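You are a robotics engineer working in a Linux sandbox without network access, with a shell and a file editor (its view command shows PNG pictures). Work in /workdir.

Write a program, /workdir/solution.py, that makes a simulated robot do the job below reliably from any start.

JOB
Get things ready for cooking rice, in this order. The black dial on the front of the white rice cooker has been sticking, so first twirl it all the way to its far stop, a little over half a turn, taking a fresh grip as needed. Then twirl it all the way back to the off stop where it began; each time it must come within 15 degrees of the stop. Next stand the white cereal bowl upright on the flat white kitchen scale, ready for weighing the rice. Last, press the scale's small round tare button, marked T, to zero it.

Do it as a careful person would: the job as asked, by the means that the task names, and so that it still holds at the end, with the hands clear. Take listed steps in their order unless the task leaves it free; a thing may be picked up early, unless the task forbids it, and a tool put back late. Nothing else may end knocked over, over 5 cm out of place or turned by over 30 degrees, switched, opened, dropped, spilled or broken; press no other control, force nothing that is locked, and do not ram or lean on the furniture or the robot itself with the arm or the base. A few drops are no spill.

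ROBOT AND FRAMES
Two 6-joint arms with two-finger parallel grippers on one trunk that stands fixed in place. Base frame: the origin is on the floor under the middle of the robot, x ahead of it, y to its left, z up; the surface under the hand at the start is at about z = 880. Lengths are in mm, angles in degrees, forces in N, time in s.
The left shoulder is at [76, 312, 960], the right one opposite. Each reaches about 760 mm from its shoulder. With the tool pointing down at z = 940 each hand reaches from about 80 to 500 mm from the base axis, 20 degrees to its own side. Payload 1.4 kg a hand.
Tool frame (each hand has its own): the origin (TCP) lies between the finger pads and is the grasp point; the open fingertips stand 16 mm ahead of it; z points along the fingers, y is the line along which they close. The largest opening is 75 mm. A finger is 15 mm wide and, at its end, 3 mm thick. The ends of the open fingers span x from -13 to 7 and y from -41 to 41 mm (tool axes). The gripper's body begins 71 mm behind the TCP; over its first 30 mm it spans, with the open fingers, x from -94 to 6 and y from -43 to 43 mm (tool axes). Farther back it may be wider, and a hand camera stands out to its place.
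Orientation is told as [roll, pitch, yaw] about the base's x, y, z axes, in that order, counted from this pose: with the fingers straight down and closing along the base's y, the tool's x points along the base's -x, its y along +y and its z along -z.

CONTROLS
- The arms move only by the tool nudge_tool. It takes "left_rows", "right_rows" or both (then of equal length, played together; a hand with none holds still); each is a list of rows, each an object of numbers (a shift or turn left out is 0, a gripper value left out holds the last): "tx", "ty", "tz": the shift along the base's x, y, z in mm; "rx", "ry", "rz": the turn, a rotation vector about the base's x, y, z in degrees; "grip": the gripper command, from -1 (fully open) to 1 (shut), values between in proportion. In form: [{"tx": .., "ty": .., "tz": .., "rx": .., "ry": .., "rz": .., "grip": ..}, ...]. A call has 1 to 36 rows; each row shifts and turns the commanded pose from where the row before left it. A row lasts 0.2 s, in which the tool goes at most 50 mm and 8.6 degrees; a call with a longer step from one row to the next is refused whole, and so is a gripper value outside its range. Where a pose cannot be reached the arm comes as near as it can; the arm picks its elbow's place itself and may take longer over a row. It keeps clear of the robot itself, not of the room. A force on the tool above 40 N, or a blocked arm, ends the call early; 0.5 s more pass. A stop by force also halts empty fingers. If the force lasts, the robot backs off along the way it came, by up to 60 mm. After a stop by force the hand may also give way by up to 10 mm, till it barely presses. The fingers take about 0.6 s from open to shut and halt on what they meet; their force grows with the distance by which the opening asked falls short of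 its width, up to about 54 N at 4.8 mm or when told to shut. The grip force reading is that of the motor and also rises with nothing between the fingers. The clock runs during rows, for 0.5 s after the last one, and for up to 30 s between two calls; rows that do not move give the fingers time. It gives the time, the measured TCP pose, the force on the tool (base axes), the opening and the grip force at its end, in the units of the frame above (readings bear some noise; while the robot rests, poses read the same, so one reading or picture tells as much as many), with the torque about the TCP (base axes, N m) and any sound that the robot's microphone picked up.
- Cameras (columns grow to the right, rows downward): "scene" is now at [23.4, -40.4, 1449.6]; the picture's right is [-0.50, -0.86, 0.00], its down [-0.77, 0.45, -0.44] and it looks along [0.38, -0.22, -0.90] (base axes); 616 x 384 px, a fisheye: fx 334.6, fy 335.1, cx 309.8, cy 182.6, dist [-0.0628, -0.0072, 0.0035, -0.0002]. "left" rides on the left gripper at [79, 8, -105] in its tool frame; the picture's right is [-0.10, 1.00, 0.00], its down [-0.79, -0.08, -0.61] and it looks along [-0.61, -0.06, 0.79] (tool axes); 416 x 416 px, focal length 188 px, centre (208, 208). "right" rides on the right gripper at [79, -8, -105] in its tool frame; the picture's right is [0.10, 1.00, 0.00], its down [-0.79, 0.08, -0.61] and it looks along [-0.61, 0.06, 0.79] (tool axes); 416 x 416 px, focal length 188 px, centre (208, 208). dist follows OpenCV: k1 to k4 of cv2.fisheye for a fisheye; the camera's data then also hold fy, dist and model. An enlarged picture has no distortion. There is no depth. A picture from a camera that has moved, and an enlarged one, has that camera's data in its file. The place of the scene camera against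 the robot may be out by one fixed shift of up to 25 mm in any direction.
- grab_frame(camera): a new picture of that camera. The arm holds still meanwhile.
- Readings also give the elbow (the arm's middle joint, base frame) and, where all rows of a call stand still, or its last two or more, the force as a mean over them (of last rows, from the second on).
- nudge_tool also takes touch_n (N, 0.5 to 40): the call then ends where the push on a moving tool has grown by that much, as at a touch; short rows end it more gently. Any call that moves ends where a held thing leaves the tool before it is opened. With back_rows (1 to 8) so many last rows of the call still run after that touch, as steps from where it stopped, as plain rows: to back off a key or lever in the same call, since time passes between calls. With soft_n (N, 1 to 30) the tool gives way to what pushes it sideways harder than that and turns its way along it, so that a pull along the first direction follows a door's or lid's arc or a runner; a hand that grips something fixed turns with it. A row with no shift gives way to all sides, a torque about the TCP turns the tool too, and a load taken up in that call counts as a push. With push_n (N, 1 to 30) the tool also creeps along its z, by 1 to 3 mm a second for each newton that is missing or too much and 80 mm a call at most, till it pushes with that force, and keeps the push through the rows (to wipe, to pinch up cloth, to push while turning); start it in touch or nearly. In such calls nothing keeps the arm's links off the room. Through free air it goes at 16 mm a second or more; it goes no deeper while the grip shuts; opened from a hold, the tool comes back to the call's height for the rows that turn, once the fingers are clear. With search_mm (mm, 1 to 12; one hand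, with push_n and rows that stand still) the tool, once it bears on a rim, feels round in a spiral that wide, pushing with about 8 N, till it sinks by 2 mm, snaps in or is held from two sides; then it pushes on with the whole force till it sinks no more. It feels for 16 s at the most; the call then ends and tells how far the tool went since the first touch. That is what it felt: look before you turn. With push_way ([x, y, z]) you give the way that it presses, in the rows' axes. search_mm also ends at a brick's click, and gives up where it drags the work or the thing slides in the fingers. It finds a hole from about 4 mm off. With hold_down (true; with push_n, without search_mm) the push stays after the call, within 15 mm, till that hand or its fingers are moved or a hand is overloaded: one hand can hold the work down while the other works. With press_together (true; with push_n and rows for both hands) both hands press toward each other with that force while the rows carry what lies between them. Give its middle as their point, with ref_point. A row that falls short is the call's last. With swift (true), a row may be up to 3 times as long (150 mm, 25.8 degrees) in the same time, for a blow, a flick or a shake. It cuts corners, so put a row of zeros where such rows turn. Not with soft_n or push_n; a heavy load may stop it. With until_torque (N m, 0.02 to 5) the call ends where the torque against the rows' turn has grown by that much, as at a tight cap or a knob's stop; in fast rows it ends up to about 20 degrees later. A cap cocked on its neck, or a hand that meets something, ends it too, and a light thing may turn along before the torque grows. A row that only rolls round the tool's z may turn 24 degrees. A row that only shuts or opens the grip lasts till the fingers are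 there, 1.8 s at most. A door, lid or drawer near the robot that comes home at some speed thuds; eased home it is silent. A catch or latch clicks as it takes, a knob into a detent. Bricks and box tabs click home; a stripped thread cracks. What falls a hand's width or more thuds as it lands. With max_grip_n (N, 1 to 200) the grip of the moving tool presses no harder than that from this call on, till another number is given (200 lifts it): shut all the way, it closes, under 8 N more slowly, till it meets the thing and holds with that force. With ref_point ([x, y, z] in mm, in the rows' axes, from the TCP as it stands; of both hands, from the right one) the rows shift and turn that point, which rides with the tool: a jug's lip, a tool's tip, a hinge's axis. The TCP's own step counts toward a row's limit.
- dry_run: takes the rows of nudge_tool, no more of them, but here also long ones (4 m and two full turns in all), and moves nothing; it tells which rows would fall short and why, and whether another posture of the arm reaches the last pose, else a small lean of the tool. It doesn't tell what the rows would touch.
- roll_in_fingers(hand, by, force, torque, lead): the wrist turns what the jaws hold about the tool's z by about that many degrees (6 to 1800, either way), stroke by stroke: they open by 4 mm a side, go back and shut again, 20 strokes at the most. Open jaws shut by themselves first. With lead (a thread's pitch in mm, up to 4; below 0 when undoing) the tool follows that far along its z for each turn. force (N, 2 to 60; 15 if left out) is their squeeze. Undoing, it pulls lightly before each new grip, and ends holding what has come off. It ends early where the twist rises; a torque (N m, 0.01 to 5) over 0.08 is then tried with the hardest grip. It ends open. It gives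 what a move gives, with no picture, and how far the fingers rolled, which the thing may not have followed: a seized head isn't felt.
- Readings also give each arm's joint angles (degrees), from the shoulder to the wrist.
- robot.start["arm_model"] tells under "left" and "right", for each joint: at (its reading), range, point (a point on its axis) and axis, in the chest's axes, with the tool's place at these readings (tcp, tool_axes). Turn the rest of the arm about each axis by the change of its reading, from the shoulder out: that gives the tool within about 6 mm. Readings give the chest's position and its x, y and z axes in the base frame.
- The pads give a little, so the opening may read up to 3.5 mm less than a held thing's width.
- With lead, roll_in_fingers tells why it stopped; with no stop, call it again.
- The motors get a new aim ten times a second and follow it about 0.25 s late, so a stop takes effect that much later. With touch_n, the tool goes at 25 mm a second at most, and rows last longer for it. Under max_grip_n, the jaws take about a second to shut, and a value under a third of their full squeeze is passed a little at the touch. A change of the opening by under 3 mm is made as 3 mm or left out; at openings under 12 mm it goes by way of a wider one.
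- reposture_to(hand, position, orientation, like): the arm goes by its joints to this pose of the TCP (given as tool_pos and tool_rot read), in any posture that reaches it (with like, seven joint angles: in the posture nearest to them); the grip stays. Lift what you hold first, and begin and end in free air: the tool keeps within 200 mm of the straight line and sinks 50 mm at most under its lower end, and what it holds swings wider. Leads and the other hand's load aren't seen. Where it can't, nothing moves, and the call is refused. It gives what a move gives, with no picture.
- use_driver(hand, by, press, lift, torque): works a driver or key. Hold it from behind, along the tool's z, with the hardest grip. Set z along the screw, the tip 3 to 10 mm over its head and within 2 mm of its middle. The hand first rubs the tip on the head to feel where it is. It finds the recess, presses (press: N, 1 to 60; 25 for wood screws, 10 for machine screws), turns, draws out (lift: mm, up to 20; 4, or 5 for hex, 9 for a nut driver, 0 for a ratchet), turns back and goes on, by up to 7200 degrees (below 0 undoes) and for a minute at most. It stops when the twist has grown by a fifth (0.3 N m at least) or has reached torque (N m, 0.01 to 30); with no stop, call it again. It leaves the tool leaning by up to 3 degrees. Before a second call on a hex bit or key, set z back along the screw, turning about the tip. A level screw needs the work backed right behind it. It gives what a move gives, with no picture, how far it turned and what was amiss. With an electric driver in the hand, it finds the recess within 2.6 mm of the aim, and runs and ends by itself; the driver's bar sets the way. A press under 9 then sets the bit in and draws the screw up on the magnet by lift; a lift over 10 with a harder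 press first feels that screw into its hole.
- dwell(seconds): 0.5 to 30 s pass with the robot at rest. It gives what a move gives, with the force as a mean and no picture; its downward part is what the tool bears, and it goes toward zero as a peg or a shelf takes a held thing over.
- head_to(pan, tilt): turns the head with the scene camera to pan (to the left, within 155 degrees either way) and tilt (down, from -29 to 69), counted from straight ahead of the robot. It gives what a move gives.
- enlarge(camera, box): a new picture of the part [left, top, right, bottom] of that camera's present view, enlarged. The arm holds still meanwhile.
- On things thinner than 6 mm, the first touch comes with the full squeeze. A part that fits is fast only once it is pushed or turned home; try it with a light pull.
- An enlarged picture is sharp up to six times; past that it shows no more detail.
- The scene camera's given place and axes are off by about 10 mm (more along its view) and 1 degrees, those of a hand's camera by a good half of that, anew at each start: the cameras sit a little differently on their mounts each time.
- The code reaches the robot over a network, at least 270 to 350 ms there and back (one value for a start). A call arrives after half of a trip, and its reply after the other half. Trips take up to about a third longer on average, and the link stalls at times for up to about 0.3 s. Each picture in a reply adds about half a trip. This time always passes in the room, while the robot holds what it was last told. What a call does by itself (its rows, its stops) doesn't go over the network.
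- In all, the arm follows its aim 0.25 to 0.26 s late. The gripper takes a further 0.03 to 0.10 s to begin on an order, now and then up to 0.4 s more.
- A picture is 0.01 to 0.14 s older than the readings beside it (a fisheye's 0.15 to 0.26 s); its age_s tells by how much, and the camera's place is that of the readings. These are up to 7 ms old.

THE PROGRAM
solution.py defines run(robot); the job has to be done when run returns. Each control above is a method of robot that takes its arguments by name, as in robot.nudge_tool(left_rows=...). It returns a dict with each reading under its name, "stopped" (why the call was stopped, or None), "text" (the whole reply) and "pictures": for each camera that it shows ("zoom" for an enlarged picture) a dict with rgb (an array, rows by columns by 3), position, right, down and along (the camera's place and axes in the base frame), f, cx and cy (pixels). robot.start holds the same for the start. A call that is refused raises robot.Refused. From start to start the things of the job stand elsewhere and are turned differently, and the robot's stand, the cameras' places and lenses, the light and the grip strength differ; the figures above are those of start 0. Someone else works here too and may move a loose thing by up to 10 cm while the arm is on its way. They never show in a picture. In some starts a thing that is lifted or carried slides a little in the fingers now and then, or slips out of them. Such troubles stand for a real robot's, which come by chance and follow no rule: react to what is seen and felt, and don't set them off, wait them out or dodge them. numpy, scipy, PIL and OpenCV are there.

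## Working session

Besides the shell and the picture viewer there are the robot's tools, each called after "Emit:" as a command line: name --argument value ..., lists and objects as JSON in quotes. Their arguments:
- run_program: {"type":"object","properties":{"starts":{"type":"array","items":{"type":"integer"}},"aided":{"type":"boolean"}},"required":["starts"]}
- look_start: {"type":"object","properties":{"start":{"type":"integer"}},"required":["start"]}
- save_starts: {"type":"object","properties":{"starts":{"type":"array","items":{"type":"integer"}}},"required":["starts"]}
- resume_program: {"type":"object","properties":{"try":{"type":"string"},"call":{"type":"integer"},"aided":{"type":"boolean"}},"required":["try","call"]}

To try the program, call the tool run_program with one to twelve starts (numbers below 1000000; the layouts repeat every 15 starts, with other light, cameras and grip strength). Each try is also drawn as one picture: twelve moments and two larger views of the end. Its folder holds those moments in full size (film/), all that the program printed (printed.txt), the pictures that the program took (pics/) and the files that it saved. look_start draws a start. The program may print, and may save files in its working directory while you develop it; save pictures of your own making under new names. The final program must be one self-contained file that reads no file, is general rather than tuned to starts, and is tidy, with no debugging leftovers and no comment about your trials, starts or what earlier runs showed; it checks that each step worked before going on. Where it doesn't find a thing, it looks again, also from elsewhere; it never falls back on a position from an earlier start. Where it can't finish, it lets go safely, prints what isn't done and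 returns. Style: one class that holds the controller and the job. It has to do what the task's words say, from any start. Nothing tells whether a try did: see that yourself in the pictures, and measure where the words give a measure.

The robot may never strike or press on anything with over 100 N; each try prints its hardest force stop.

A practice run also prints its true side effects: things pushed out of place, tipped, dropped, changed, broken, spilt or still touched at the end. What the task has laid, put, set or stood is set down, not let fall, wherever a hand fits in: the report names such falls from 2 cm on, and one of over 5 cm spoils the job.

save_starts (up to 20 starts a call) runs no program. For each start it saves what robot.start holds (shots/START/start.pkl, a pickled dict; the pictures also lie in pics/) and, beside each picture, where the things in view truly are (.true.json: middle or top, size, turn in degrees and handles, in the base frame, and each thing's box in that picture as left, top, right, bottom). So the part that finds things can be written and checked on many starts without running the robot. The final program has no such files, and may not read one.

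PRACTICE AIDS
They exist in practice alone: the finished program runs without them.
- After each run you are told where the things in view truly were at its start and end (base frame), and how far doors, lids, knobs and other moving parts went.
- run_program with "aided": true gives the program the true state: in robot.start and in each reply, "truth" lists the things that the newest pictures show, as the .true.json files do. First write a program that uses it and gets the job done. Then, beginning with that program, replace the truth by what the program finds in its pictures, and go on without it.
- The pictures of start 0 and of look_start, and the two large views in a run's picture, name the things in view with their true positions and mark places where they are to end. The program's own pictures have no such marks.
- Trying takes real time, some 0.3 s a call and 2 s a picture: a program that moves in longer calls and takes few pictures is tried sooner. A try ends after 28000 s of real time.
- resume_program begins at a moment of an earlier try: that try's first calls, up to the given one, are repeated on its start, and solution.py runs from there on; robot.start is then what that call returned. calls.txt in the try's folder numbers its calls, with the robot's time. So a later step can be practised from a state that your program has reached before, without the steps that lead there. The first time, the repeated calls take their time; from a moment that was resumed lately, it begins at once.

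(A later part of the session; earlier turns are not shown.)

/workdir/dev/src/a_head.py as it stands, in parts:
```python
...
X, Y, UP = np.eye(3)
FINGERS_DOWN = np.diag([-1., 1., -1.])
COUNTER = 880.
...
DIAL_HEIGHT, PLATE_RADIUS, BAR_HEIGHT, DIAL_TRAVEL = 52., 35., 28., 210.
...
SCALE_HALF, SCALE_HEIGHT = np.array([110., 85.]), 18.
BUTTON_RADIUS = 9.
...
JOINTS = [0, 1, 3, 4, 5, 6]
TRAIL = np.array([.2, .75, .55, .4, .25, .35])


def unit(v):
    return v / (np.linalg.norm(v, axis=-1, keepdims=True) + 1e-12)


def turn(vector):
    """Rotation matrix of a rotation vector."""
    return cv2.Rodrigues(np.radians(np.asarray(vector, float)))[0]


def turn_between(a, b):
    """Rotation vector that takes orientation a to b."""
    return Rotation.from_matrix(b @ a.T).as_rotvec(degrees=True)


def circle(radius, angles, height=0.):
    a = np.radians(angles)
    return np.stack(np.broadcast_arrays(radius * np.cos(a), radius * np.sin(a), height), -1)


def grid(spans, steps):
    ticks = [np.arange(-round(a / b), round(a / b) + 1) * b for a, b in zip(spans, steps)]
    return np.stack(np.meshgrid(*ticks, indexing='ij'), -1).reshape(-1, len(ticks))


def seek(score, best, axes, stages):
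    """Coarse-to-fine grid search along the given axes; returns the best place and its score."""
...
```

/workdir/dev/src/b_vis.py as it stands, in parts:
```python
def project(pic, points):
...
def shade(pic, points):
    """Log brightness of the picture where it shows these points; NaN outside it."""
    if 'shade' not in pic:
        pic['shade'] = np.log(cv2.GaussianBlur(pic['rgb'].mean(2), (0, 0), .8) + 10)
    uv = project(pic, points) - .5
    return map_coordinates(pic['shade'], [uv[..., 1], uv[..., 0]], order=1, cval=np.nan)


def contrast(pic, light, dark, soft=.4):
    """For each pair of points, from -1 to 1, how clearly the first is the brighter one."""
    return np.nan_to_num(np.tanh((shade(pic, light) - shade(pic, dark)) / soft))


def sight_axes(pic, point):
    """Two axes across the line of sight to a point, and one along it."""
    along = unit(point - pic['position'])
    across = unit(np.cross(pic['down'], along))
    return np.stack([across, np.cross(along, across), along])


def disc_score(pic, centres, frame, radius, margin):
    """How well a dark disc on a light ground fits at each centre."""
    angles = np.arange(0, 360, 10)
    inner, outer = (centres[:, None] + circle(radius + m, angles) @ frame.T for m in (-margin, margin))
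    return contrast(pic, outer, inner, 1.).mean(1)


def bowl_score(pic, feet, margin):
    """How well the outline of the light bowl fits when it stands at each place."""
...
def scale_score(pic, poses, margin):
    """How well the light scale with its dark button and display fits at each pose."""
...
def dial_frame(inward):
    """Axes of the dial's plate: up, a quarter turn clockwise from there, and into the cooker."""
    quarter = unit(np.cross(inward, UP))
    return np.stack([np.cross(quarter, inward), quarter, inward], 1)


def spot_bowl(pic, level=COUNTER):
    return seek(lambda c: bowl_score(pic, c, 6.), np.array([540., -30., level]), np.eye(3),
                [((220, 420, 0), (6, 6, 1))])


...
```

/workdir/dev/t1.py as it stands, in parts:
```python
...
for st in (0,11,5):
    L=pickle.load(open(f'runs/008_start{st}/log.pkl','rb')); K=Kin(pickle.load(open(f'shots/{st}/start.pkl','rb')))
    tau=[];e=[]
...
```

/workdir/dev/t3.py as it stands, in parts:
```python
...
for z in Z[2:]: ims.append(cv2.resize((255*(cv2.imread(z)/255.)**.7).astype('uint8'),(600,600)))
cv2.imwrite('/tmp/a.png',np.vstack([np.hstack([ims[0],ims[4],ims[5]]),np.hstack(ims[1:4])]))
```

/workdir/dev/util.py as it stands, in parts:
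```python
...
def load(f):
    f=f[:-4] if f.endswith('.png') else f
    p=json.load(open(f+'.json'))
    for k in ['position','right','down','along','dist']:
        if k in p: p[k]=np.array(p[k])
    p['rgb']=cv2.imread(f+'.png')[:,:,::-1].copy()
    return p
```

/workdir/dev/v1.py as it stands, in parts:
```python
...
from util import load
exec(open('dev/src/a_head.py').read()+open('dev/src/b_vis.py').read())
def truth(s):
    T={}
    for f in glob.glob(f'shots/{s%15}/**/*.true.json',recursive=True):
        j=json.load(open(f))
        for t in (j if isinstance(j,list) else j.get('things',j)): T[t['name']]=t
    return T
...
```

```bash
cd /workdir; python3 - <<'E'
s=open('dev/src/b_vis.py').read()
i=s.index('def spot_bowl')
s=s[:i]+'''def best_places(score, middle, spans, step, count):
    """The best few separate peaks of a score over a level rectangle."""
    places = middle + grid((*spans, 0), (step, step, 1))
    scores = score(places).reshape(2 * round(spans[0] / step) + 1, -1)
    peaks = np.where(scores == maximum_filter(scores, 9), scores, -1).ravel()
    return places[peaks.argsort()[-count:]]


def spot_bowl(pic, level):
    found = [seek(lambda c: bowl_score(pic, c, 3.), place, sight_axes(pic, place), [((8, 8, 66), (2, 2, 6))])
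             for place in best_places(lambda c: bowl_score(pic, c, 7.), np.array([520., -30., level]), (260, 420), 6., 4)]
    return max(found, key=lambda f: f[1])


def spot_dial(pic, level):
    frame = dial_frame(X)
    return seek(lambda c: disc_score(pic, c, frame, PLATE_RADIUS, 7.), np.array([760., -150., level + DIAL_HEIGHT]),
                np.eye(3), [((220, 350, 0), (5, 4, 1))])


def spot_scale(pic, level):
    """Try the darkest small spots on the counter as the scale's button, at every yaw."""
    places = best_places(lambda c: disc_score(pic, c, np.eye(3), BUTTON_RADIUS + 1, 5.),
                         np.array([500., 0., level + SCALE_HEIGHT + 3]), (225, 375), 2.5, 20)
    poses = np.array([np.r_[place, yaw] for place in places for yaw in range(-180, 180, 2)])
    pose = poses[scale_score(pic, poses, 7.).argmax()]
    axes = np.eye(4)
    axes[:3, :3] = sight_axes(pic, pose[:3])
    return seek(lambda c: scale_score(pic, c, 3.), pose, axes, [((4, 4, 66, 4), (2, 2, 6, 1))])


def fit_plate(pic, centre, frame):
    """Fit the centre and lean of the dial's plate to its edge; also gives the share of the edge that fits."""
    angles, x = np.arange(-150, 151, 3.)[:, None], np.zeros(5)

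    def placed(x):
        return centre + x[:3], turn(frame[:, :2] @ x[3:]) @ frame

    def misfit(x):
        c, axes = placed(x)
        depth = (c - pic['position']) @ axes[:, 2] / (rays @ axes[:, 2])
        radii = np.linalg.norm(pic['position'] + rays * depth[:, None] - c, axis=1)
        return np.r_[radii - PLATE_RADIUS, .1 * x[3:]]

    for width in (5., 2.5, 2.):
        c, axes = placed(x)
        spokes = c + circle(PLATE_RADIUS + np.linspace(-width, width, 41), angles) @ axes.T
        light = np.exp(shade(pic, spokes))
        clear = light[:, -1] > 1.7 * light[:, 0]
        steepest = np.nan_to_num(np.gradient(light, axis=1)).argmax(1)
        rays = (spokes[np.arange(len(angles)), steepest] - pic['position'])[clear]
        fit = least_squares(misfit, x, loss='cauchy', f_scale=.3)
        x = fit.x
    return (*placed(x), (np.abs(fit.fun[:-2]) < .6).sum() / len(angles))


def read_pointer(pic, centre, frame):
    """Clockwise angle from upright of the white line on the dial's bar, and how clearly it shows."""
    def score(poses):
        along, across = (circle(1., poses[:, :1] + a) @ frame.T for a in (0, 90))
        line = centre - BAR_HEIGHT * frame[:, 2] + across * poses[:, 1:, None] + along * np.linspace(6, 14, 9)[:, None]
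        return np.minimum(*(contrast(pic, line, line + s * across, 2.) for s in (-3, 3))).mean(1)

    (angle, _), clarity = seek(score, np.array([105., 0.]), np.eye(2), [((180, 1), (1, .5))])
    return angle, clarity


def finger_outline(gap):
    """Points on the fingers' edges as the hand's camera sees them, and the edges' directions (tool axes)."""
    points, directions = [], []
    half = gap / 2 + .4
    for side in (1, -1):
        for a, b, count in (((6, 7.5, -12), (6, 2, 15), 14), ((6, 1.6, 16), (6, .2, 16), 4),
                            ((5, 0, 16), (-6, 0, 16), 6), ((-6, 0, 16), (-30, 0, -11), 14)):
            a, b = ((np.array(end) + half * Y) * [1, side, 1] for end in (a, b))
            points += list(np.linspace(a, b, count))
            directions += [unit(b - a)] * count
    return np.array(points), np.array(directions)


'''
open('dev/src/b_vis.py','w').write(s)
E
cat > dev/src/c_arm.py <<'E'
class RiceJob:
    """Drives the right arm and the head through the job."""

    def __init__(self, robot):
        self.robot = robot
        self.reading = robot.start
        model, chest = robot.start['arm_model']['right'], np.array(robot.start['chest position'])
        self.axes = unit(np.array(model['axis'])[JOINTS])
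        self.pivots = np.array(model['point'])[JOINTS] + chest
        self.rest = np.array(model['at'])[JOINTS]
        self.limits = np.array(model['range'], float)[JOINTS].T
        self.limits[0, 2] = 25.
        self.rest_place = np.array(model['tcp']) + chest
        self.rest_axes = Rotation.from_matrix(np.array(model['tool_axes']).T).as_matrix()
        self.aim = self.joints()
        self.sag = np.zeros(6)
        self.camera_shift = np.zeros(3)
        self.head_error = np.zeros(3)

    # ---- arm ----

    def pose(self):
        rotation = Rotation.from_euler('xyz', self.reading['right_tool_rot'], degrees=True)
        return np.array(self.reading['right_tool_pos']), rotation.as_matrix() @ FINGERS_DOWN

    def gap(self):
        return self.reading['right_finger_gap']

    def forward(self, q):
        """Tool place, tool axes and Jacobian at these joint angles."""
        rotation, shift, axes, pivots = np.eye(3), np.zeros(3), [], []
        for axis, pivot, angle in zip(self.axes, self.pivots, q - self.rest):
            axes.append(rotation @ axis)
            pivots.append(rotation @ pivot + shift)
            step = turn(axis * angle)
            shift = rotation @ (pivot - step @ pivot) + shift
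            rotation = rotation @ step
        place = rotation @ self.rest_place + shift
        return place, rotation @ self.rest_axes, np.vstack([np.cross(axes, place - pivots).T, np.transpose(axes)])

    def inverse(self, place, axes, q=(0., 30., 80., 30., 90., 0.)):
        """Joint angles for a tool pose, or None where it is out of reach."""
        q, weights = np.array(q), np.repeat([1., 200.], 3)
        for _ in range(80):
            p, a, jacobian = self.forward(q)
            error = weights * np.r_[place - p, np.radians(turn_between(a, axes))]
            if np.linalg.norm(error) < .05:
                return q
            jacobian *= weights[:, None]
            step = np.degrees(np.linalg.solve(jacobian.T @ jacobian + 25 * np.eye(6), jacobian.T @ error))
            q = np.clip(q + step * min(1, 25 / np.abs(step).max()), *self.limits)
        return None

    def joints(self):
        coarse = np.array(self.reading['right_joint angles'])[JOINTS]
        fine = self.inverse(*self.pose(), coarse)
        return coarse if fine is None else fine

    def play(self, aims, gap=None, rest=1, **options):
        """Send the joints through these aims; False if the call was stopped."""
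        rows = []
        place, axes, _ = self.forward(self.aim)
        for aim in aims:
            p, a, _ = self.forward(aim)
            step = np.r_[p - place, turn_between(axes, a)]
            count = int(max(np.linalg.norm(step[:3]) / 49, np.linalg.norm(step[3:]) / 8.4)) + 1
            rows += [dict(zip(('tx', 'ty', 'tz', 'rx', 'ry', 'rz'), map(float, step / count))) for _ in range(count)]
            place, axes, self.aim = p, a, aim
        rows += [{} for _ in range(rest)]
        if gap is not None:
            rows[0]['grip'] = 1 - gap / 37.5
        for i in range(0, len(rows), 36):
            self.reading = self.robot.nudge_tool(right_rows=rows[i:i + 36], **options)
            if self.reading['stopped']:
                self.aim, self.sag = self.joints(), np.zeros(6)
                return False
        return True

    def glide(self, *poses, step=25., twist=5., gap=None, free=True):
        """Move smoothly through tool poses, leading each joint by what it trails.

        A move through free air also teaches how far the joints sag from their aim.
        """
        poses = [self.pose(), *poses]
        legs = [(b[0] - a[0], turn_between(a[1], b[1])) for a, b in zip(poses, poses[1:])]
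        ends = np.cumsum([0] + [max(np.linalg.norm(d) / step, np.linalg.norm(w) / twist, .01) for d, w in legs])
        speeds = np.r_[.5, np.ones(int(ends[-1])), .5, .2]
        start = q = self.joints()
        aims, lead = [], np.zeros(6)
        for s in np.cumsum(speeds) / speeds.sum() * ends[-1]:
            k = min(np.searchsorted(ends, s), len(legs)) - 1
            part = (s - ends[k]) / (ends[k + 1] - ends[k])
            ahead = self.inverse(poses[k][0] + part * legs[k][0], turn(part * legs[k][1]) @ poses[k][1], q)
            if ahead is None:
                raise RuntimeError('a pose is out of reach')
            lead = np.clip(lead + 8 * (ahead - q), -1, 1)
            aims.append(ahead + self.sag + TRAIL * lead)
            q = ahead
        if not self.play(aims, gap):
            return False
        if free:
            moved = (np.abs(q - start) > 2 * TRAIL) & (np.abs(lead) == 1)
            self.sag += .6 * moved * np.clip(q - self.joints(), -3, 3)
        return True

    def trim(self, point, target):
        """Bring a point of the tool sideways onto a target with the wrist alone, which moves finest."""
        place, axes = self.pose()
        q, offset = self.joints(), axes @ point
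        jacobian = self.forward(q)[2]
        effect = jacobian[:3] + np.cross(jacobian[3:].T, offset).T
        step = np.zeros(6)
        step[3:5] = np.degrees(np.linalg.lstsq(effect[:, 3:5], target - place - offset, rcond=None)[0])
        aim = q + self.sag + step + TRAIL * np.clip(step / .15, -1, 1)
        return self.play([(self.aim + aim) / 2, aim])

    def fingers(self, gap, force=200):
        """Open or shut the fingers with the arm at ease where it is."""
        return self.play([self.joints() + self.sag], gap, rest=5 if gap == 0 else 2, max_grip_n=force)

    # ---- cameras ----

    def picture(self, camera, box=None):
        if box is None:
            pic = self.robot.grab_frame(camera=camera)['pictures'][camera]
        else:
            pic = self.robot.enlarge(camera=camera, box=[int(v) for v in box])['pictures']['zoom']
        pic = {key: np.array(value, float) if isinstance(value, (list, tuple)) else value for key, value in pic.items()}
        pic['position'] = pic['position'] - (self.pose()[1] @ self.camera_shift if camera == 'right' else 0)
        return pic

    def calibrate_hand_camera(self):
        """Find how far the camera sits from its given place, by where it sees the fingertips."""
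        pic = self.picture('right', (138, 150, 278, 290))
        place, axes = self.pose()
        points, directions = finger_outline(self.gap())
        points = place + points @ axes.T
        normals = unit(np.cross(directions @ axes.T, points - pic['position']))

        def score(shifts, margin):
            edge = points + shifts[:, None]
            return np.abs(contrast(pic, edge + margin * normals, edge - margin * normals)).mean(1)

        view = sight_axes(pic, place)
        shift, _ = seek(lambda s: score(s, .9), np.zeros(3), view, [((14, 14, 20), (.8, .8, 2.5))])
        shift, quality = seek(lambda s: score(s, .4), shift, view, [((1, 1, 3), (.125, .125, .25))])
        self.note('tips', axes.T @ shift, quality)
        if quality > .4:
            self.camera_shift += axes.T @ shift
        return quality > .4

E
cat > dev/src/d_job.py <<'E'
    # ---- survey ----

    def stand_back(self, place=(290., -320., 1050.)):
        here, axes = self.pose()
        lifted = np.r_[here[:2], max(here[2], 1020.)]
        self.glide((lifted, axes), (np.array(place), turn([0, -15, 0]) @ FINGERS_DOWN), step=35., twist=6., gap=50)

    def survey(self):
        pic = self.picture('scene')
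        scale, q1 = spot_scale(pic, COUNTER)
        level = scale[2] - SCALE_HEIGHT - 3
        bowl, q2 = spot_bowl(pic, level)
        dial, q3 = spot_dial(pic, level)
        self.note('survey', scale, q1, bowl, q2, dial, q3)
        scale[2] += COUNTER - level
        bowl[2] = COUNTER
        dial[2] += COUNTER - level
        return scale, bowl, dial

    # ---- dial ----

    def dial_pose(self, roll, back=0., above=0.):
        """Tool pose with the fingertips on either side of the knob, or that far back from it."""
        lean = turn([roll, 0, 0]) @ turn([0, 0, -8]) @ turn([0, -75, 0]) @ FINGERS_DOWN
        axes = self.frame @ dial_frame(X).T @ lean
        return self.knob(back) + above * UP - axes @ PINCH, axes

    def knob(self, back=0.):
        return self.dial - (10.5 + back) * self.frame[:, 2]

    def see_dial(self, box=(128, 90, 298, 260), doubt=12.):
        pic = self.picture('right', box)
        stages = [((doubt, doubt, 1.5 * doubt), (doubt / 8, doubt / 8, doubt / 4)), ((3, 3, 9), (1, 1, 3))]
        centre, q = seek(lambda c: disc_score(pic, c, self.frame, PLATE_RADIUS, 2 + doubt / 15), self.dial,
                         sight_axes(pic, self.dial), stages)
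        centre, frame, share = fit_plate(pic, centre, self.frame)
        self.dial, self.frame = centre, dial_frame(frame[:, 2])
        self.pointer, clarity = read_pointer(pic, self.dial, self.frame)
        self.note('dial', centre, q, share, self.frame[:, 2] * 57.3, 'pointer', self.pointer, clarity)

    def line_up(self, roll, back):
        self.glide(self.dial_pose(roll, back), step=12., twist=7., gap=44)
        for _ in range(4):
            self.see_dial()
            place, axes = self.pose()
            miss = self.frame.T @ (self.knob(back) - place - axes @ PINCH)
            self.note('miss', miss)
            if abs(miss[2]) > 3 or np.hypot(*miss[:2]) > 10:
                self.glide(self.dial_pose(roll, back), step=8.)
            elif np.hypot(*miss[:2]) > 2:
                self.trim(PINCH, self.knob(back))
            else:
                return

    def stroke(self, angle):
        self.fingers(0, 25)
        self.note('gripped')
        place, axes = self.pose()
        hub = place + axes @ PINCH
        turns = [turn(self.frame[:, 2] * a) for a in np.linspace(0, angle, 5)[1:]]
        self.glide(*[(hub + t @ (place - hub), t @ axes) for t in turns], free=False)
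        self.note('turned')
        self.fingers(44)

    def do_dial(self, dial):
        self.dial, self.frame = dial, dial_frame(X)
        self.glide(self.dial_pose(70, 120, 90), step=35., twist=7., gap=44)
        self.see_dial(None, 45.)
        self.glide(self.dial_pose(55, 55, 15), step=20.)
        self.see_dial()
        self.line_up(55, 20)
        for k in range(3):
            self.line_up(55, 0)
            self.stroke(30)
        for k in range(2):
            self.line_up(85, 0)
            self.stroke(-30)
        self.line_up(70, 0)
        self.glide(self.dial_pose(70, 45), self.dial_pose(70, 120, 90))

    def run(self):
        self.stand_back()
        self.robot.head_to(pan=-10, tilt=47)
        self.calibrate_hand_camera()
        scale, bowl, dial = self.survey()
        self.do_dial(dial)


def run(robot):
    RiceJob(robot).run()
E
cat > dev/src/z_dbg.py <<'E'


import pickle as _pk
np.set_printoptions(precision=2, suppress=True, linewidth=200)
class _Spy:
    def __init__(s, r): s._r = r; s.start = r.start; s.Refused = r.Refused; s.n = 0; s.truth = {}; s.log = []
    def __getattr__(s, k):
        f = getattr(s._r, k)
        def g(**kw):
            o = f(**kw); s.n += 1
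            for t in o.get('truth') or []: s.truth[t['name']] = t
            s.log.append((s.n, k, kw, {a: b for a, b in o.items() if a not in ('pictures', 'text')}))
            if o.get('stopped'): _out('STOP', s.n, o['stopped'])
            for line in o.get('text', '').split('\n'):
                if any(w in line for w in ('sound', 'heard', 'click', 'thud')): _out('HEAR', s.n, line[:150])
            return o
        return g
_lines = []
def _out(*a): _lines.append(' '.join(('%.2f' % x) if isinstance(x, float) else str(x) for x in a))
def _note(self, *a):
    r = self.reading; t = self.robot.truth.get('rice cooker heat dial', {}).get('now')
    _out('#%d' % self.robot.n, *a, *(['true', 210 - t] if t is not None and a[0] == 'dial' else []))
RiceJob.note = _note
_play = RiceJob.play
def _p(self, aims, *a, **k):
    ok = _play(self, aims, *a, **k); r = self.reading
    self.robot.log.append((self.robot.n, 'aim', self.aim.copy(), self.joints(), self.sag.copy()))
    _out('   .%d t%.0f' % (self.robot.n, r['time_s']), 'p', r['right_tool_pos'], 'lag', self.aim - self.sag - self.joints(), 'F', r['right_ft_force'], 'M', r['right_moment'], 'gap', r['right_finger_gap'], r['right_grasp_force'])
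    return ok
RiceJob.play = _p
_glide = RiceJob.glide
def _g(self, *poses, **k):
    ok = _glide(self, *poses, **k)
    _out('      glide err', self.pose()[0] - poses[-1][0], turn_between(poses[-1][1], self.pose()[1]), 'sag', self.sag, 'q', self.joints().round())
    return ok
RiceJob.glide = _g
_pic = RiceJob.picture
def _pc(self, *a, **k):
    p = _pic(self, *a, **k)
    self.robot.log.append((self.robot.n, 'pic', {k: v for k, v in p.items() if k != 'rgb'}, self.pose(), self.gap()))
    return p
RiceJob.picture = _pc
_run = run
def run(robot):
    s = _Spy(robot)
    try:
        _run(s)
    except Exception:
        import traceback; _out(traceback.format_exc()); print(traceback.format_exc()[-600:])
    finally:
        open('log.txt', 'w').write('\n'.join(_lines) + '\n'); _pk.dump(s.log, open('log.pkl', 'wb')); _lines.clear()
E
python3 - <<'E'
s=open('/workdir/dev/src/a_head.py').read()
s=s.replace("TRAIL = np.array([.2, .75, .55, .4, .25, .35])\n","TRAIL = np.array([.2, .75, .55, .4, .25, .35])\n# Points of the tool: midway between the fingertips, and the tips' leading corner.\nPINCH, TIP = np.array([[-2., 0., 11.], [5., 0., 16.]])\n")
open('/workdir/dev/src/a_head.py','w').write(s)
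E
cat > dev/mk.sh <<'E'
cd /workdir; cat dev/src/[a-y]_*.py dev/src/z_dbg.py > solution.py; python3 -m py_compile solution.py
E
sh dev/mk.sh
```

```text
(no output)
```

Emit:
run_program --starts '[5]' --aided true

```text
start 5: the program ran to its end; ended at 87 s after 56 calls; force stops 0; side effects: none; picture: runs/011_start5/film.png
truly, at the start (base frame, mm): rice cooker heat dial middle [743.0, -250.0, 932.0], turned to 210.0 degrees (shut 210.0, open 0.0); cereal bowl middle [435.0, -111.0, 914.0], turned -30.0 degrees; kitchen scale pan top [548.0, 90.0, 898.0], turned -90.0 degrees; kitchen scale tare button middle [444.0, 35.0, 899.0], slid to -0.0 (shut 0.0, open 2.0); potato middle [430.0, 530.0, 906.0], turned -90.0 degrees; peeled garlic clove middle [430.0, 649.0, 885.0], turned -90.0 degrees; tomato middle [429.0, 749.0, 906.0]; rice cooker lid middle [873.0, -250.0, 1095.0], turned -90.0 degrees; rice cooker middle [873.0, -250.0, 975.0], turned -90.0 degrees; kitchen scale middle [530.0, 90.0, 889.0], turned -90.0 degrees
truly, at the end (base frame, mm): rice cooker heat dial middle [743.0, -250.0, 932.0], turned to 182.9 degrees (shut 210.0, open 0.0); cereal bowl middle [435.0, -111.0, 914.0], turned -30.0 degrees; kitchen scale pan top [548.0, 90.0, 898.0], turned -90.0 degrees; kitchen scale tare button middle [444.0, 35.0, 899.0], slid to -0.0 (shut 0.0, open 2.0); potato middle [430.0, 530.0, 906.0], turned -90.0 degrees; rice cooker lid middle [873.0, -250.0, 1095.0], turned -90.0 degrees; rice cooker middle [873.0, -250.0, 975.0], turned -90.0 degrees; peeled garlic clove middle [430.0, 649.0, 885.0], turned -90.0 degrees; tomato middle [429.0, 749.0, 906.0]; kitchen scale middle [530.0, 90.0, 889.0], turned -90.0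 degrees; rice cooker cord middle [1006.0, -148.0, 909.0]; wooden pestle middle [881.0, 44.0, 898.0], turned -82.0 degrees
truly, parts that move: rice cooker heat dial turns from 210 (shut) to 0 (open) degrees: 210 at the start, 123.3 to 210 on the way, 182.9 at the end; kitchen scale tare button slides from 0 (shut) to 2 (open) mm: -0 at the start, -0 to -0 on the way, -0 at the end
```

```bash
cd /workdir; cut -c1-210 runs/011_start5/log.txt
```

```text
   .1 t2 p [290.7, -318.2, 1050.1] lag [-0.73 -0.86  0.67  0.41 -0.46 -0.76] F [1.6, 0.5, 1.6] M [-0.03, -0.09, -0.02] gap 50.00 0.00
      glide err [0.7 1.8 0.1] [-0.1  -0.    0.07] sag [-0.32 -0.07  0.07  0.01 -0.13 -0.25] q [ -4. -11.  97.  78.  89.  -4.]
#3 tips [ 3.57 -0.48  0.57] 0.92
#4 survey [451.39  30.97 916.86   1.  ] 0.84 [ 437.09 -112.66  906.91] 0.90 [ 770.   -250.    947.86] 0.82
   .5 t10 p [627.0, -252.7, 1022.3] lag [ 0.46  0.97 -0.93 -0.53  0.32  0.52] F [-4.3, 0.2, 0.0] M [-0.04, 0.04, -0.02] gap 44.00 0.00
      glide err [-1.47 -2.37 -1.47] [-0.13  0.26 -0.16] sag [-0.16  0.06 -0.16 -0.07 -0.08 -0.15] q [ -4.  23. 108. -28.  75.  69.]
#6 dial [ 755.38 -248.19  926.05] 0.83 0.77 [57.27 -0.99 -1.5 ] pointer -1.00 0.44 true 0.00
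   .7 t14 p [678.5, -247.3, 943.8] lag [ 0.2   0.74 -0.86  0.19  0.05 -0.3 ] F [-4.8, 0.0, 1.4] M [0.03, 0.05, -0.04] gap 44.00 0.10
      glide err [-0.43 -0.57 -1.04] [-0.11 -0.08 -0.18] sag [-0.16  0.06 -0.35 -0.07 -0.2  -0.12] q [ -0.  39.  97. -29.  83.  55.]
#8 dial [ 754.18 -246.17  926.59] 0.91 0.98 [57.28 -0.78 -1.19] pointer 1.00 0.59 true 0.00
   .9 t16 p [713.6, -246.7, 932.3] lag [ 0.29  0.87 -0.42  0.6  -0.2   0.06] F [-5.7, 0.3, 0.1] M [-0.01, -0.05, -0.01] gap 44.00 0.00
      glide err [ 0.9  -1.23  3.05] [ 0.01 -0.45 -0.07] sag [-0.16  0.13 -0.27  0.05 -0.2  -0.12] q [ -0.  47.  85. -26.  83.  55.]
#10 dial [ 755.03 -244.28  927.44] 0.81 0.80 [57.28 -0.94 -0.94] pointer -3.00 0.50 true 0.00
#10 miss [-2.43 -3.23 -0.08]
   .11 t18 p [712.1, -245.4, 930.8] lag [ 0.11  0.02  0.13  0.15 -0.21  0.04] F [-2.7, -0.4, 0.3] M [0.0, -0.08, -0.02] gap 44.00 0.00
#12 dial [ 754.95 -245.79  927.65] 0.80 0.77 [57.28 -0.79 -1.2 ] pointer -3.00 0.45 true 0.00
#12 miss [-0.43 -0.2   1.38]
   .13 t21 p [732.1, -246.2, 930.3] lag [ 0.38  1.02 -1.13  0.86  0.66  0.05] F [-7.4, -0.5, -0.2] M [-0.02, -0.07, 0.03] gap 44.00 0.10
      glide err [-1.36 -0.85  0.41] [ 0.22 -0.13  0.19] sag [-0.16  0.29 -0.62  0.33  0.04 -0.12] q [ -0.  51.  78. -23.  82.  55.]
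#14 dial [ 755.34 -244.14  927.89] 0.77 0.74 [57.28 -0.88 -1.17] pointer -2.00 0.66 true 0.00
#14 miss [-0.16 -2.49  1.71]
   .15 t23 p [732.4, -244.8, 932.9] lag [-0.03  0.09  0.23 -0.51 -0.42  0.13] F [6.5, 0.2, 0.1] M [-0.01, 0.1, 0.03] gap 44.00 0.00
#16 dial [ 755.3  -244.8   928.47] 0.77 0.76 [57.29 -0.88 -0.76] pointer -2.00 0.68 true 0.00
#16 miss [-2.32 -0.35  1.42]
   .17 t25 p [731.8, -247.4, 929.6] lag [ 0.11 -0.03  0.    0.06 -0.16  0.01] F [1.4, -0.1, -0.6] M [0.02, 0.05, -0.02] gap 44.00 0.10
#18 dial [ 755.39 -244.98  928.24] 0.76 0.77 [57.28 -1.23 -0.69] pointer -1.00 0.63 true 0.00
#18 miss [ 0.88 -2.97  2.04]
   .19 t27 p [731.5, -246.6, 930.0] lag [ 0.14 -0.08  0.09 -0.7  -0.09  0.01] F [-0.3, 1.2, -0.3] M [-0.02, -0.01, -0.03] gap 44.00 0.00
#20 dial [ 755.62 -246.43  928.24] 0.76 0.74 [57.28 -0.92 -1.04] pointer -2.00 0.65 true 0.00
#20 miss [ 0.56 -0.51  2.62]
   .21 t30 p [731.7, -246.3, 930.8] lag [ 0.02 -0.01  0.05  0.14  0.2   0.1 ] F [-3.0, 1.3, -0.2] M [-0.01, -0.19, 0.03] gap 33.70 22.30
#21 gripped
   .22 t33 p [732.6, -246.9, 930.9] lag [-0.36  0.69  0.56  0.12 -0.82  1.37] F [3.3, 0.6, 0.6] M [-0.08, -0.14, 0.07] gap 33.30 21.40
      glide err [0.92 0.31 0.39] [-1.1  -0.71 -0.23] sag [-0.16  0.29 -0.62  0.33  0.04 -0.12] q [ -3.  56.  80. -36.  73.  83.]
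#22 turned
   .23 t34 p [732.9, -246.6, 931.4] lag [-0.01 -0.04  0.14 -0.    0.06  0.18] F [-5.7, 0.0, 0.5] M [-0.03, -0.04, -0.04] gap 44.40 0.20
   .24 t36 p [736.3, -247.8, 929.6] lag [ 0.37 -1.31  0.17  0.38  0.35 -0.18] F [-1.4, 0.6, -2.0] M [0.03, -0.1, 0.05] gap 44.40 0.10
      glide err [ 2.17 -1.85 -0.83] [-0.14 -0.17 -0.03] sag [-0.05 -0.05 -0.18  0.32  0.1  -0.01] q [ -0.  52.  76. -22.  83.  55.]
#25 dial [ 755.72 -243.62  928.85] 0.76 0.75 [57.28 -1.14 -0.66] pointer 26.00 0.64 true 29.00
#25 miss [ 1.3  -4.68 -2.18]
   .26 t39 p [734.8, -244.2, 929.5] lag [ 0.1  -0.07  0.13 -0.76 -0.21 -0.11] F [-1.5, 0.4, -0.8] M [-0.04, 0.03, -0.02] gap 44.40 0.00
#27 dial [ 755.57 -244.77  928.53] 0.76 0.71 [57.29 -0.86 -0.74] pointer 25.00 0.61 true 29.00
#27 miss [ 1.16  0.41 -0.74]
   .28 t41 p [735.0, -244.4, 930.9] lag [ 0.06  0.05 -0.08  0.37  0.19 -0.06] F [-2.0, -0.3, -0.3] M [0.03, -0.15, 0.01] gap 32.90 24.50
#28 gripped
   .29 t44 p [736.4, -245.5, 931.4] lag [-0.36  0.73  0.69 -0.21 -1.01  0.98] F [2.0, 0.5, 1.9] M [-0.11, -0.1, 0.0] gap 32.60 24.70
      glide err [ 1.42 -0.23  0.82] [-0.74 -0.46 -0.5 ] sag [-0.05 -0.05 -0.18  0.32  0.1  -0.01] q [ -3.  57.  79. -37.  73.  84.]
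#29 turned
   .30 t46 p [736.7, -245.6, 930.9] lag [-0.01 -0.08  0.09 -0.12 -0.09 -0.18] F [-5.6, -0.4, 2.0] M [-0.02, 0.0, 0.03] gap 43.70 0.20
   .31 t48 p [734.3, -244.9, 929.6] lag [ 0.21 -0.85 -0.36  0.04  0.06 -0.54] F [0.7, -1.2, -3.7] M [0.03, -0.05, 0.01] gap 43.70 0.10
      glide err [ 0.23 -0.59 -1.  ] [ 0.13  0.3  -0.25] sag [-0.05 -0.11 -0.07  0.1  -0.02 -0.13] q [ -0.  51.  77. -22.  83.  55.]
#32 dial [ 755.54 -243.63  928.75] 0.76 0.70 [57.29 -0.95 -0.67] pointer 49.00 0.63 true 57.90
#32 miss [ 1.27 -1.79 -0.3 ]
   .33 t50 p [733.9, -244.0, 929.5] lag [ 0.02 -0.01 -0.08 -0.52 -0.47 -0.01] F [-0.6, -0.5, -0.3] M [0.04, 0.01, -0.03] gap 43.70 0.00
#34 dial [ 755.31 -243.81  928.67] 0.76 0.73 [57.29 -0.89 -0.81] pointer 50.00 0.65 true 57.90
#34 miss [ 1.3  -0.63 -0.11]
   .35 t53 p [734.6, -243.7, 931.6] lag [ 0.01  0.01  0.17  0.16  0.14 -0.07] F [-0.1, 0.2, 0.8] M [0.03, 0.01, 0.03] gap 32.90 24.70
#35 gripped
HEAR 36 heard: click
   .36 t56 p [735.8, -245.9, 931.6] lag [-0.36  0.88  0.47 -0.31 -1.41  1.25] F [1.2, 0.3, 0.3] M [-0.04, -0.15, -0.04] gap 32.90 25.00
      glide err [ 1.22 -1.31  0.2 ] [-1.07 -0.33 -0.84] sag [-0.05 -0.11 -0.07  0.1  -0.02 -0.13] q [ -3.  56.  79. -36.  75.  84.]
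#36 turned
   .37 t57 p [736.0, -245.8, 932.1] lag [-0.05  0.04 -0.02  0.09 -0.17  0.14] F [0.6, 0.5, -0.2] M [-0.03, -0.04, -0.02] gap 44.00 0.00
   .38 t59 p [733.3, -244.6, 927.3] lag [-0.21 -0.6   0.38 -0.02 -0.56  0.51] F [5.0, -0.1, -1.7] M [-0.04, -0.07, -0.02] gap 44.00 0.00
      glide err [-0.49 -0.35 -3.3 ] [-0.18  0.57 -0.24] sag [-0.05 -0.11 -0.07  0.1  -0.2  -0.03] q [ -3.  56.  80. -35.  74.  84.]
#39 dial [ 757.2  -246.24  929.17] 0.79 0.79 [57.26 -1.87 -0.73] pointer 84.00 0.70 true 86.70
#39 miss [3.92 1.77 2.41]
   .40 t61 p [734.5, -245.5, 928.3] lag [-0.04 -0.12  0.07 -0.96  0.47 -0.12] F [-0.7, 0.4, -0.5] M [0.01, 0.04, 0.02] gap 44.00 0.10
#41 dial [ 757.46 -246.18  928.84] 0.77 0.79 [57.25 -2.22 -0.95] pointer 81.00 0.71 true 86.70
#41 miss [2.55 0.68 1.43]
   .42 t63 p [734.8, -245.5, 929.3] lag [-0.06  0.06 -0.06 -0.85  0.33 -0.  ] F [0.4, 1.4, -0.3] M [0.04, 0.06, 0.03] gap 44.00 0.10
#43 dial [ 757.25 -245.2   928.64] 0.76 0.79 [57.26 -1.89 -0.83] pointer 85.00 0.69 true 86.70
#43 miss [ 1.28 -0.26  0.9 ]
   .44 t66 p [735.3, -244.7, 931.9] lag [-0.04 -0.    0.13  0.39  0.12 -0.22] F [-0.2, 1.0, 0.3] M [-0.03, -0.11, 0.0] gap 32.60 24.20
#44 gripped
HEAR 45 heard: click
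   .45 t68 p [734.2, -242.5, 932.0] lag [ 0.37 -0.75 -0.57  0.32  1.43 -0.42] F [-4.0, -2.1, -1.3] M [0.14, -0.3, 0.11] gap 32.60 24.30
      glide err [-1.13  1.33 -0.1 ] [0.38 0.11 0.95] sag [-0.05 -0.11 -0.07  0.1  -0.2  -0.03] q [  0.  51.  77. -23.  83.  56.]
#45 turned
   .46 t70 p [734.5, -243.0, 931.6] lag [-0.01 -0.05  0.16 -0.27 -0.22 -0.01] F [-3.9, -0.9, 0.1] M [0.04, -0.02, 0.01] gap 43.70 0.00
   .47 t72 p [734.9, -244.5, 929.7] lag [-0.22  0.86  0.45 -0.82 -0.06  0.13] F [1.4, 0.4, 1.6] M [-0.01, 0.06, 0.02] gap 43.70 0.00
      glide err [-0.82  0.76 -0.87] [0.26 0.46 0.17] sag [-0.06 -0.04 -0.13 -0.15 -0.09 -0.16] q [ -3.  56.  80. -35.  75.  85.]
#48 dial [ 756.91 -246.89  928.46] 0.76 0.76 [57.25 -2.05 -1.13] pointer 58.00 0.65 true 57.20
#48 miss [0.85 2.45 0.58]
   .49 t74 p [736.3, -246.5, 931.4] lag [ 0.01 -0.04  0.02 -0.06  0.31  0.04] F [-2.6, 0.4, -0.3] M [-0.02, -0.01, 0.05] gap 43.70 0.10
#50 dial [ 757.45 -246.16  928.58] 0.78 0.76 [57.25 -2.29 -1.02] pointer 53.00 0.69 true 57.20
#50 miss [-0.88 -0.43 -0.38]
   .51 t77 p [736.8, -246.1, 931.9] lag [-0.02 -0.1   0.23 -0.03  0.09 -0.01] F [-3.9, 1.0, 0.1] M [0.0, -0.14, -0.05] gap 32.60 24.80
#51 gripped
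   .52 t80 p [735.5, -243.0, 932.4] lag [ 0.44 -0.77 -0.16 -0.35  2.06 -0.18] F [-6.5, -2.4, -1.8] M [0.06, -0.35, 0.12] gap 32.60 24.20
      glide err [-1.34  2.22  0.32] [0.33 0.36 1.55] sag [-0.06 -0.04 -0.13 -0.15 -0.09 -0.16] q [ -0.  52.  76. -22.  83.  56.]
#52 turned
   .53 t81 p [735.8, -243.5, 932.7] lag [ 0.05 -0.04  0.15 -0.11  0.05  0.02] F [-1.8, -1.3, -0.2] M [0.0, 0.0, 0.05] gap 43.70 0.00
   .54 t83 p [737.3, -245.2, 930.9] lag [-0.23  0.45  1.06 -0.48 -0.22  0.35] F [-1.7, 0.5, 2.6] M [-0.04, 0.07, -0.04] gap 43.70 0.10
      glide err [1.34 0.42 0.17] [ 0.   -0.12  0.06] sag [-0.08 -0.22  0.18 -0.2  -0.08 -0.16] q [ -1.  54.  78. -28.  79.  70.]
#55 dial [ 756.85 -246.82  928.22] 0.78 0.69 [57.23 -2.67 -0.97] pointer 19.00 0.60 true 27.10
#55 miss [-0.59  1.13 -1.89]
   .56 t87 p [614.7, -240.1, 1021.6] lag [ 0.16 -0.74  0.04  1.15  0.26  0.1 ] F [2.9, 0.0, -1.2] M [0.0, -0.12, 0.01] gap 43.70 0.00
      glide err [-0.8   0.47 -0.79] [ 0.24 -0.22 -0.01] sag [-0.08 -0.22 -0.13 -0.2  -0.07 -0.16] q [ -1.  20. 112. -29.  80.  70.]
```

View /workdir/runs/011_start5/film.png

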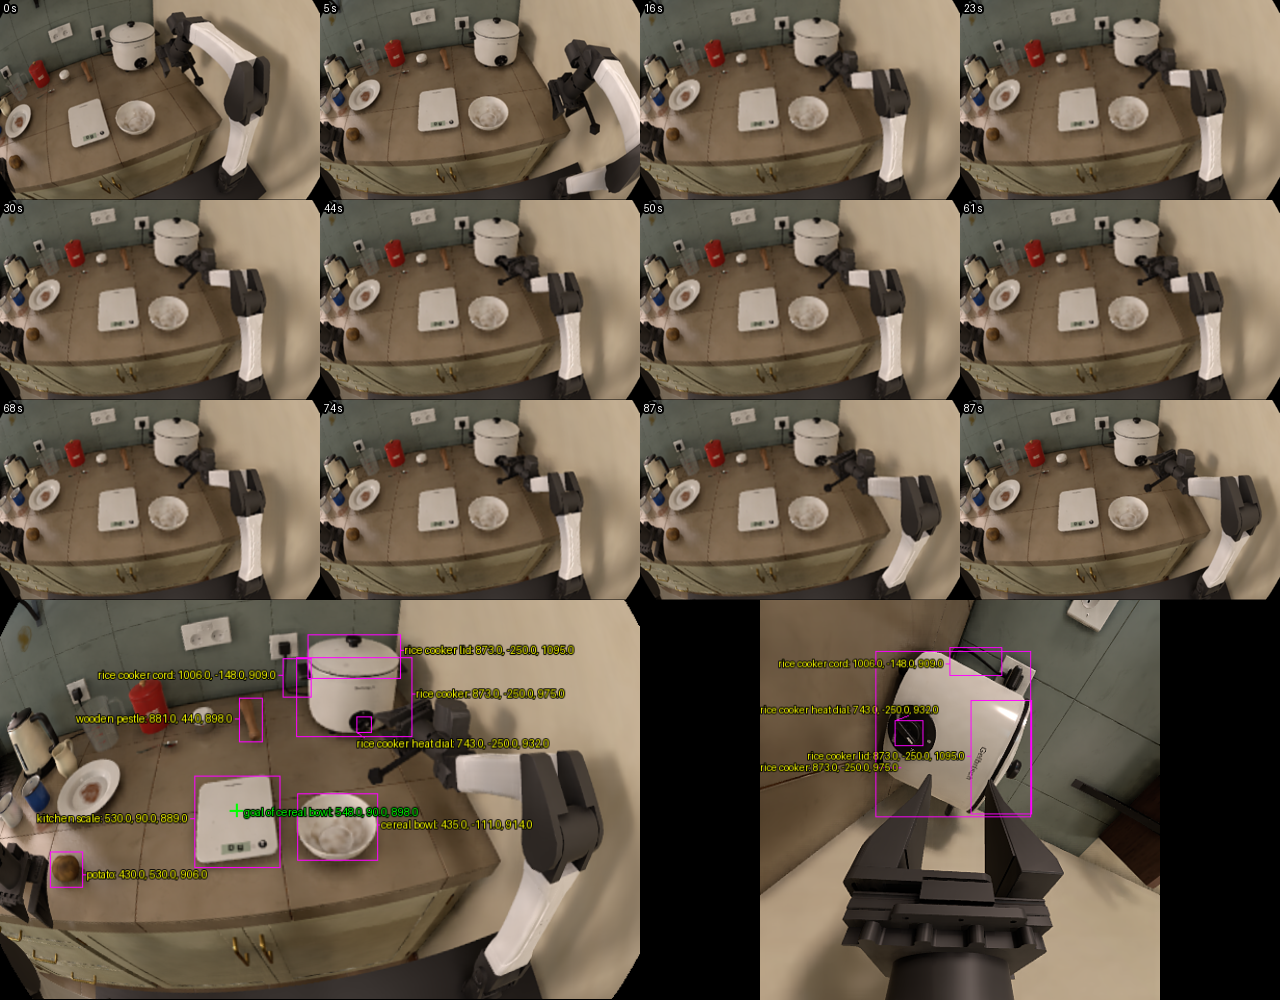

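```bash
cd /workdir; cat > dev/lg.py <<'E'
import sys,glob,time,json,pickle,os; sys.path.insert(0,'/workdir/dev')
exec(open('/workdir/dev/src/a_head.py').read()+open('/workdir/dev/src/b_vis.py').read())
np.set_printoptions(precision=2, suppress=True, linewidth=200)
def pics(run):
    d=glob.glob(f'/workdir/runs/{run}*')[0]; out={}; T={}
    for l in pickle.load(open(d+'/log.pkl','rb')):
        if l[1]=='pic':
            f=glob.glob(f'{d}/pics/{l[0]:03d}_*.png')
            if not f: continue
            p=dict(l[2]); p['rgb']=cv2.imread(f[0])[:,:,::-1].copy(); p['tool']=l[3]; p['gap']=l[4]; p['truth']=dict(T); out[l[0]]=p
        elif l[1]!='aim':
            for t in l[3].get('truth') or []: T[t['name']]=t
    return out
def draw(p,pts=(),gam=.6,label=''):
    im=(255*(p['rgb'][:,:,::-1]/255.)**gam).astype('uint8').copy()
    for P,col in zip(pts,[(0,0,255),(0,255,0),(255,128,0),(0,255,255)]):
        for u in project(p,np.array(P).reshape(-1,3)):
            if abs(u).max()<2000: cv2.circle(im,(int(u[0]),int(u[1])),1,col,-1)
    cv2.putText(im,str(label),(4,14),0,.5,(0,255,255),1); return im
def sheet(ims,cols=4,size=380,f='/tmp/a.png'):
    o=[]
    for a in ims:
        s=size/max(a.shape[:2]); a=cv2.resize(a,None,fx=s,fy=s,interpolation=cv2.INTER_AREA); c=np.zeros((size,size,3),'uint8'); c[:a.shape[0],:a.shape[1]]=a[:size,:size]; o.append(c)
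    while len(o)%cols: o.append(o[0]*0)
    cv2.imwrite(f,np.vstack([np.hstack(o[i:i+cols]) for i in range(0,len(o),cols)]))
E
cat > /tmp/t.py <<'E'
exec(open('/workdir/dev/lg.py').read())
P=pics('011'); ims=[]
for n in (8,20,27,32,41,55):
    p=P[n]; F=dial_frame(X); c=np.array([755.5,-245,928.]); c,s=seek(lambda c:disc_score(p,c,F,35,2.5),c,sight_axes(p,c),[((6,6,9),(1,1,3))])
    c,F,sh=fit_plate(p,c,F); F=dial_frame(F[:,2]); a=210-p['truth']['rice cooker heat dial']['now']
    ims.append(draw(p,[c+circle(35,np.arange(0,360,15))@F.T,c+circle(np.array([0,5,10,15]),a,-28.)@F.T],label=(n,a)))
sheet(ims,3,500)
E
python3 /tmp/t.py
```

```text
Traceback (most recent call last):
  File "/tmp/t.py", line 4, in <module>
    p=P[n]; F=dial_frame(X); c=np.array([755.5,-245,928.]); c,s=seek(lambda c:disc_score(p,c,F,35,2.5),c,sight_axes(p,c),[((6,6,9),(1,1,3))])
      ~^^^
KeyError: 8
```

View /tmp/a.png

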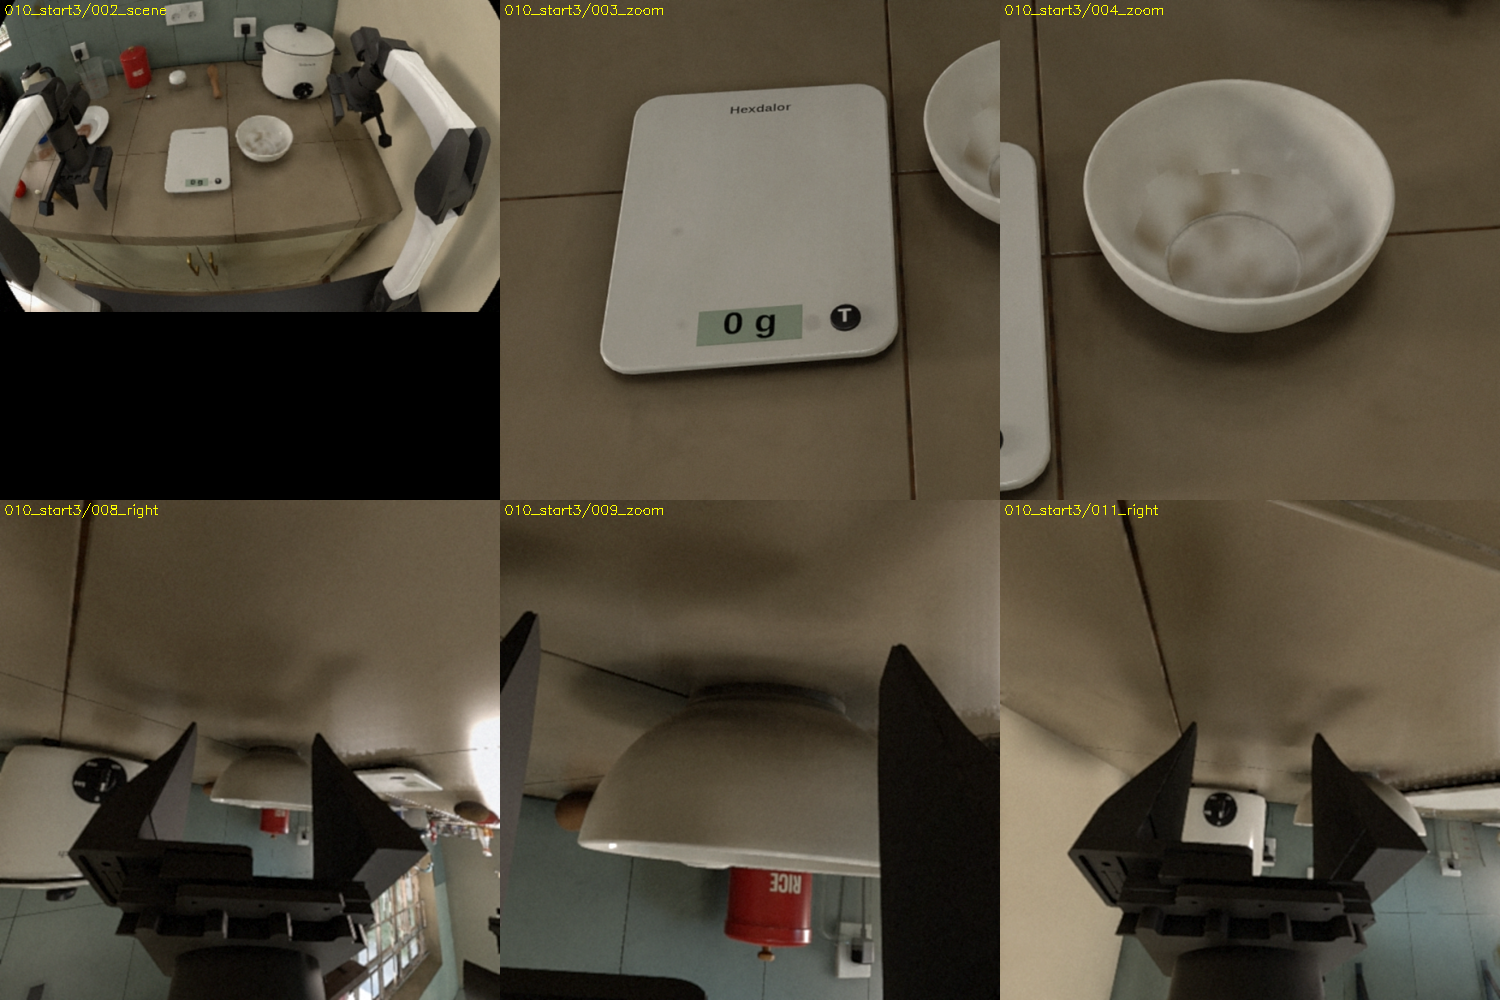

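```bash
cd /workdir; ls runs/011_start5 runs/011_start5/pics | tr '\n' ' '; head -12 runs/011_start5/calls.txt | cut -c1-120
```

```text
runs/011_start5: calls.txt film film.png log.pkl log.txt pics printed.txt solution.py  runs/011_start5/pics: 000_left.json 000_left.png 000_right.json 000_right.png 000_scene.json 000_scene.png 003_zoom.json 003_zoom.png 004_scene.json 004_scene.png 007_right.json 007_right.png 009_zoom.json 009_zoom.png 012_zoom.json 012_zoom.png 014_zoom.json 014_zoom.png 016_zoom.json 016_zoom.png 019_zoom.json 019_zoom.png 021_zoom.json 021_zoom.png 023_zoom.json 023_zoom.png 030_zoom.json 030_zoom.png 032_zoom.json 032_zoom.png 038_zoom.json 038_zoom.png 041_zoom.json 041_zoom.png 047_zoom.json 047_zoom.png 050_zoom.json 050_zoom.png 052_zoom.json 052_zoom.png 058_zoom.json 058_zoom.png 061_zoom.json 061_zoom.png 067_zoom.json 067_zoom.png 1 2.5 s nudge_tool
2 4.0 s head_to
3 4.4 s enlarge
4 5.2 s grab_frame
5 10.5 s nudge_tool
6 10.8 s grab_frame
7 13.5 s nudge_tool
8 13.9 s enlarge
9 16.4 s nudge_tool
10 16.7 s enlarge
11 18.4 s nudge_tool
12 18.8 s enlarge
```

```bash
cd /workdir; python3 - <<'E'
s=open('dev/lg.py').read()
s=s.replace("out={}; T={}\n","out={}; T={}; fs=sorted(f for f in glob.glob(d+'/pics/*.png') if '/000_' not in f)\n").replace("f=glob.glob(f'{d}/pics/{l[0]:03d}_*.png')","f=fs[:1]; fs=fs[1:]")
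open('dev/lg.py','w').write(s)
E
python3 /tmp/t.py
```

```text
(no output)
```

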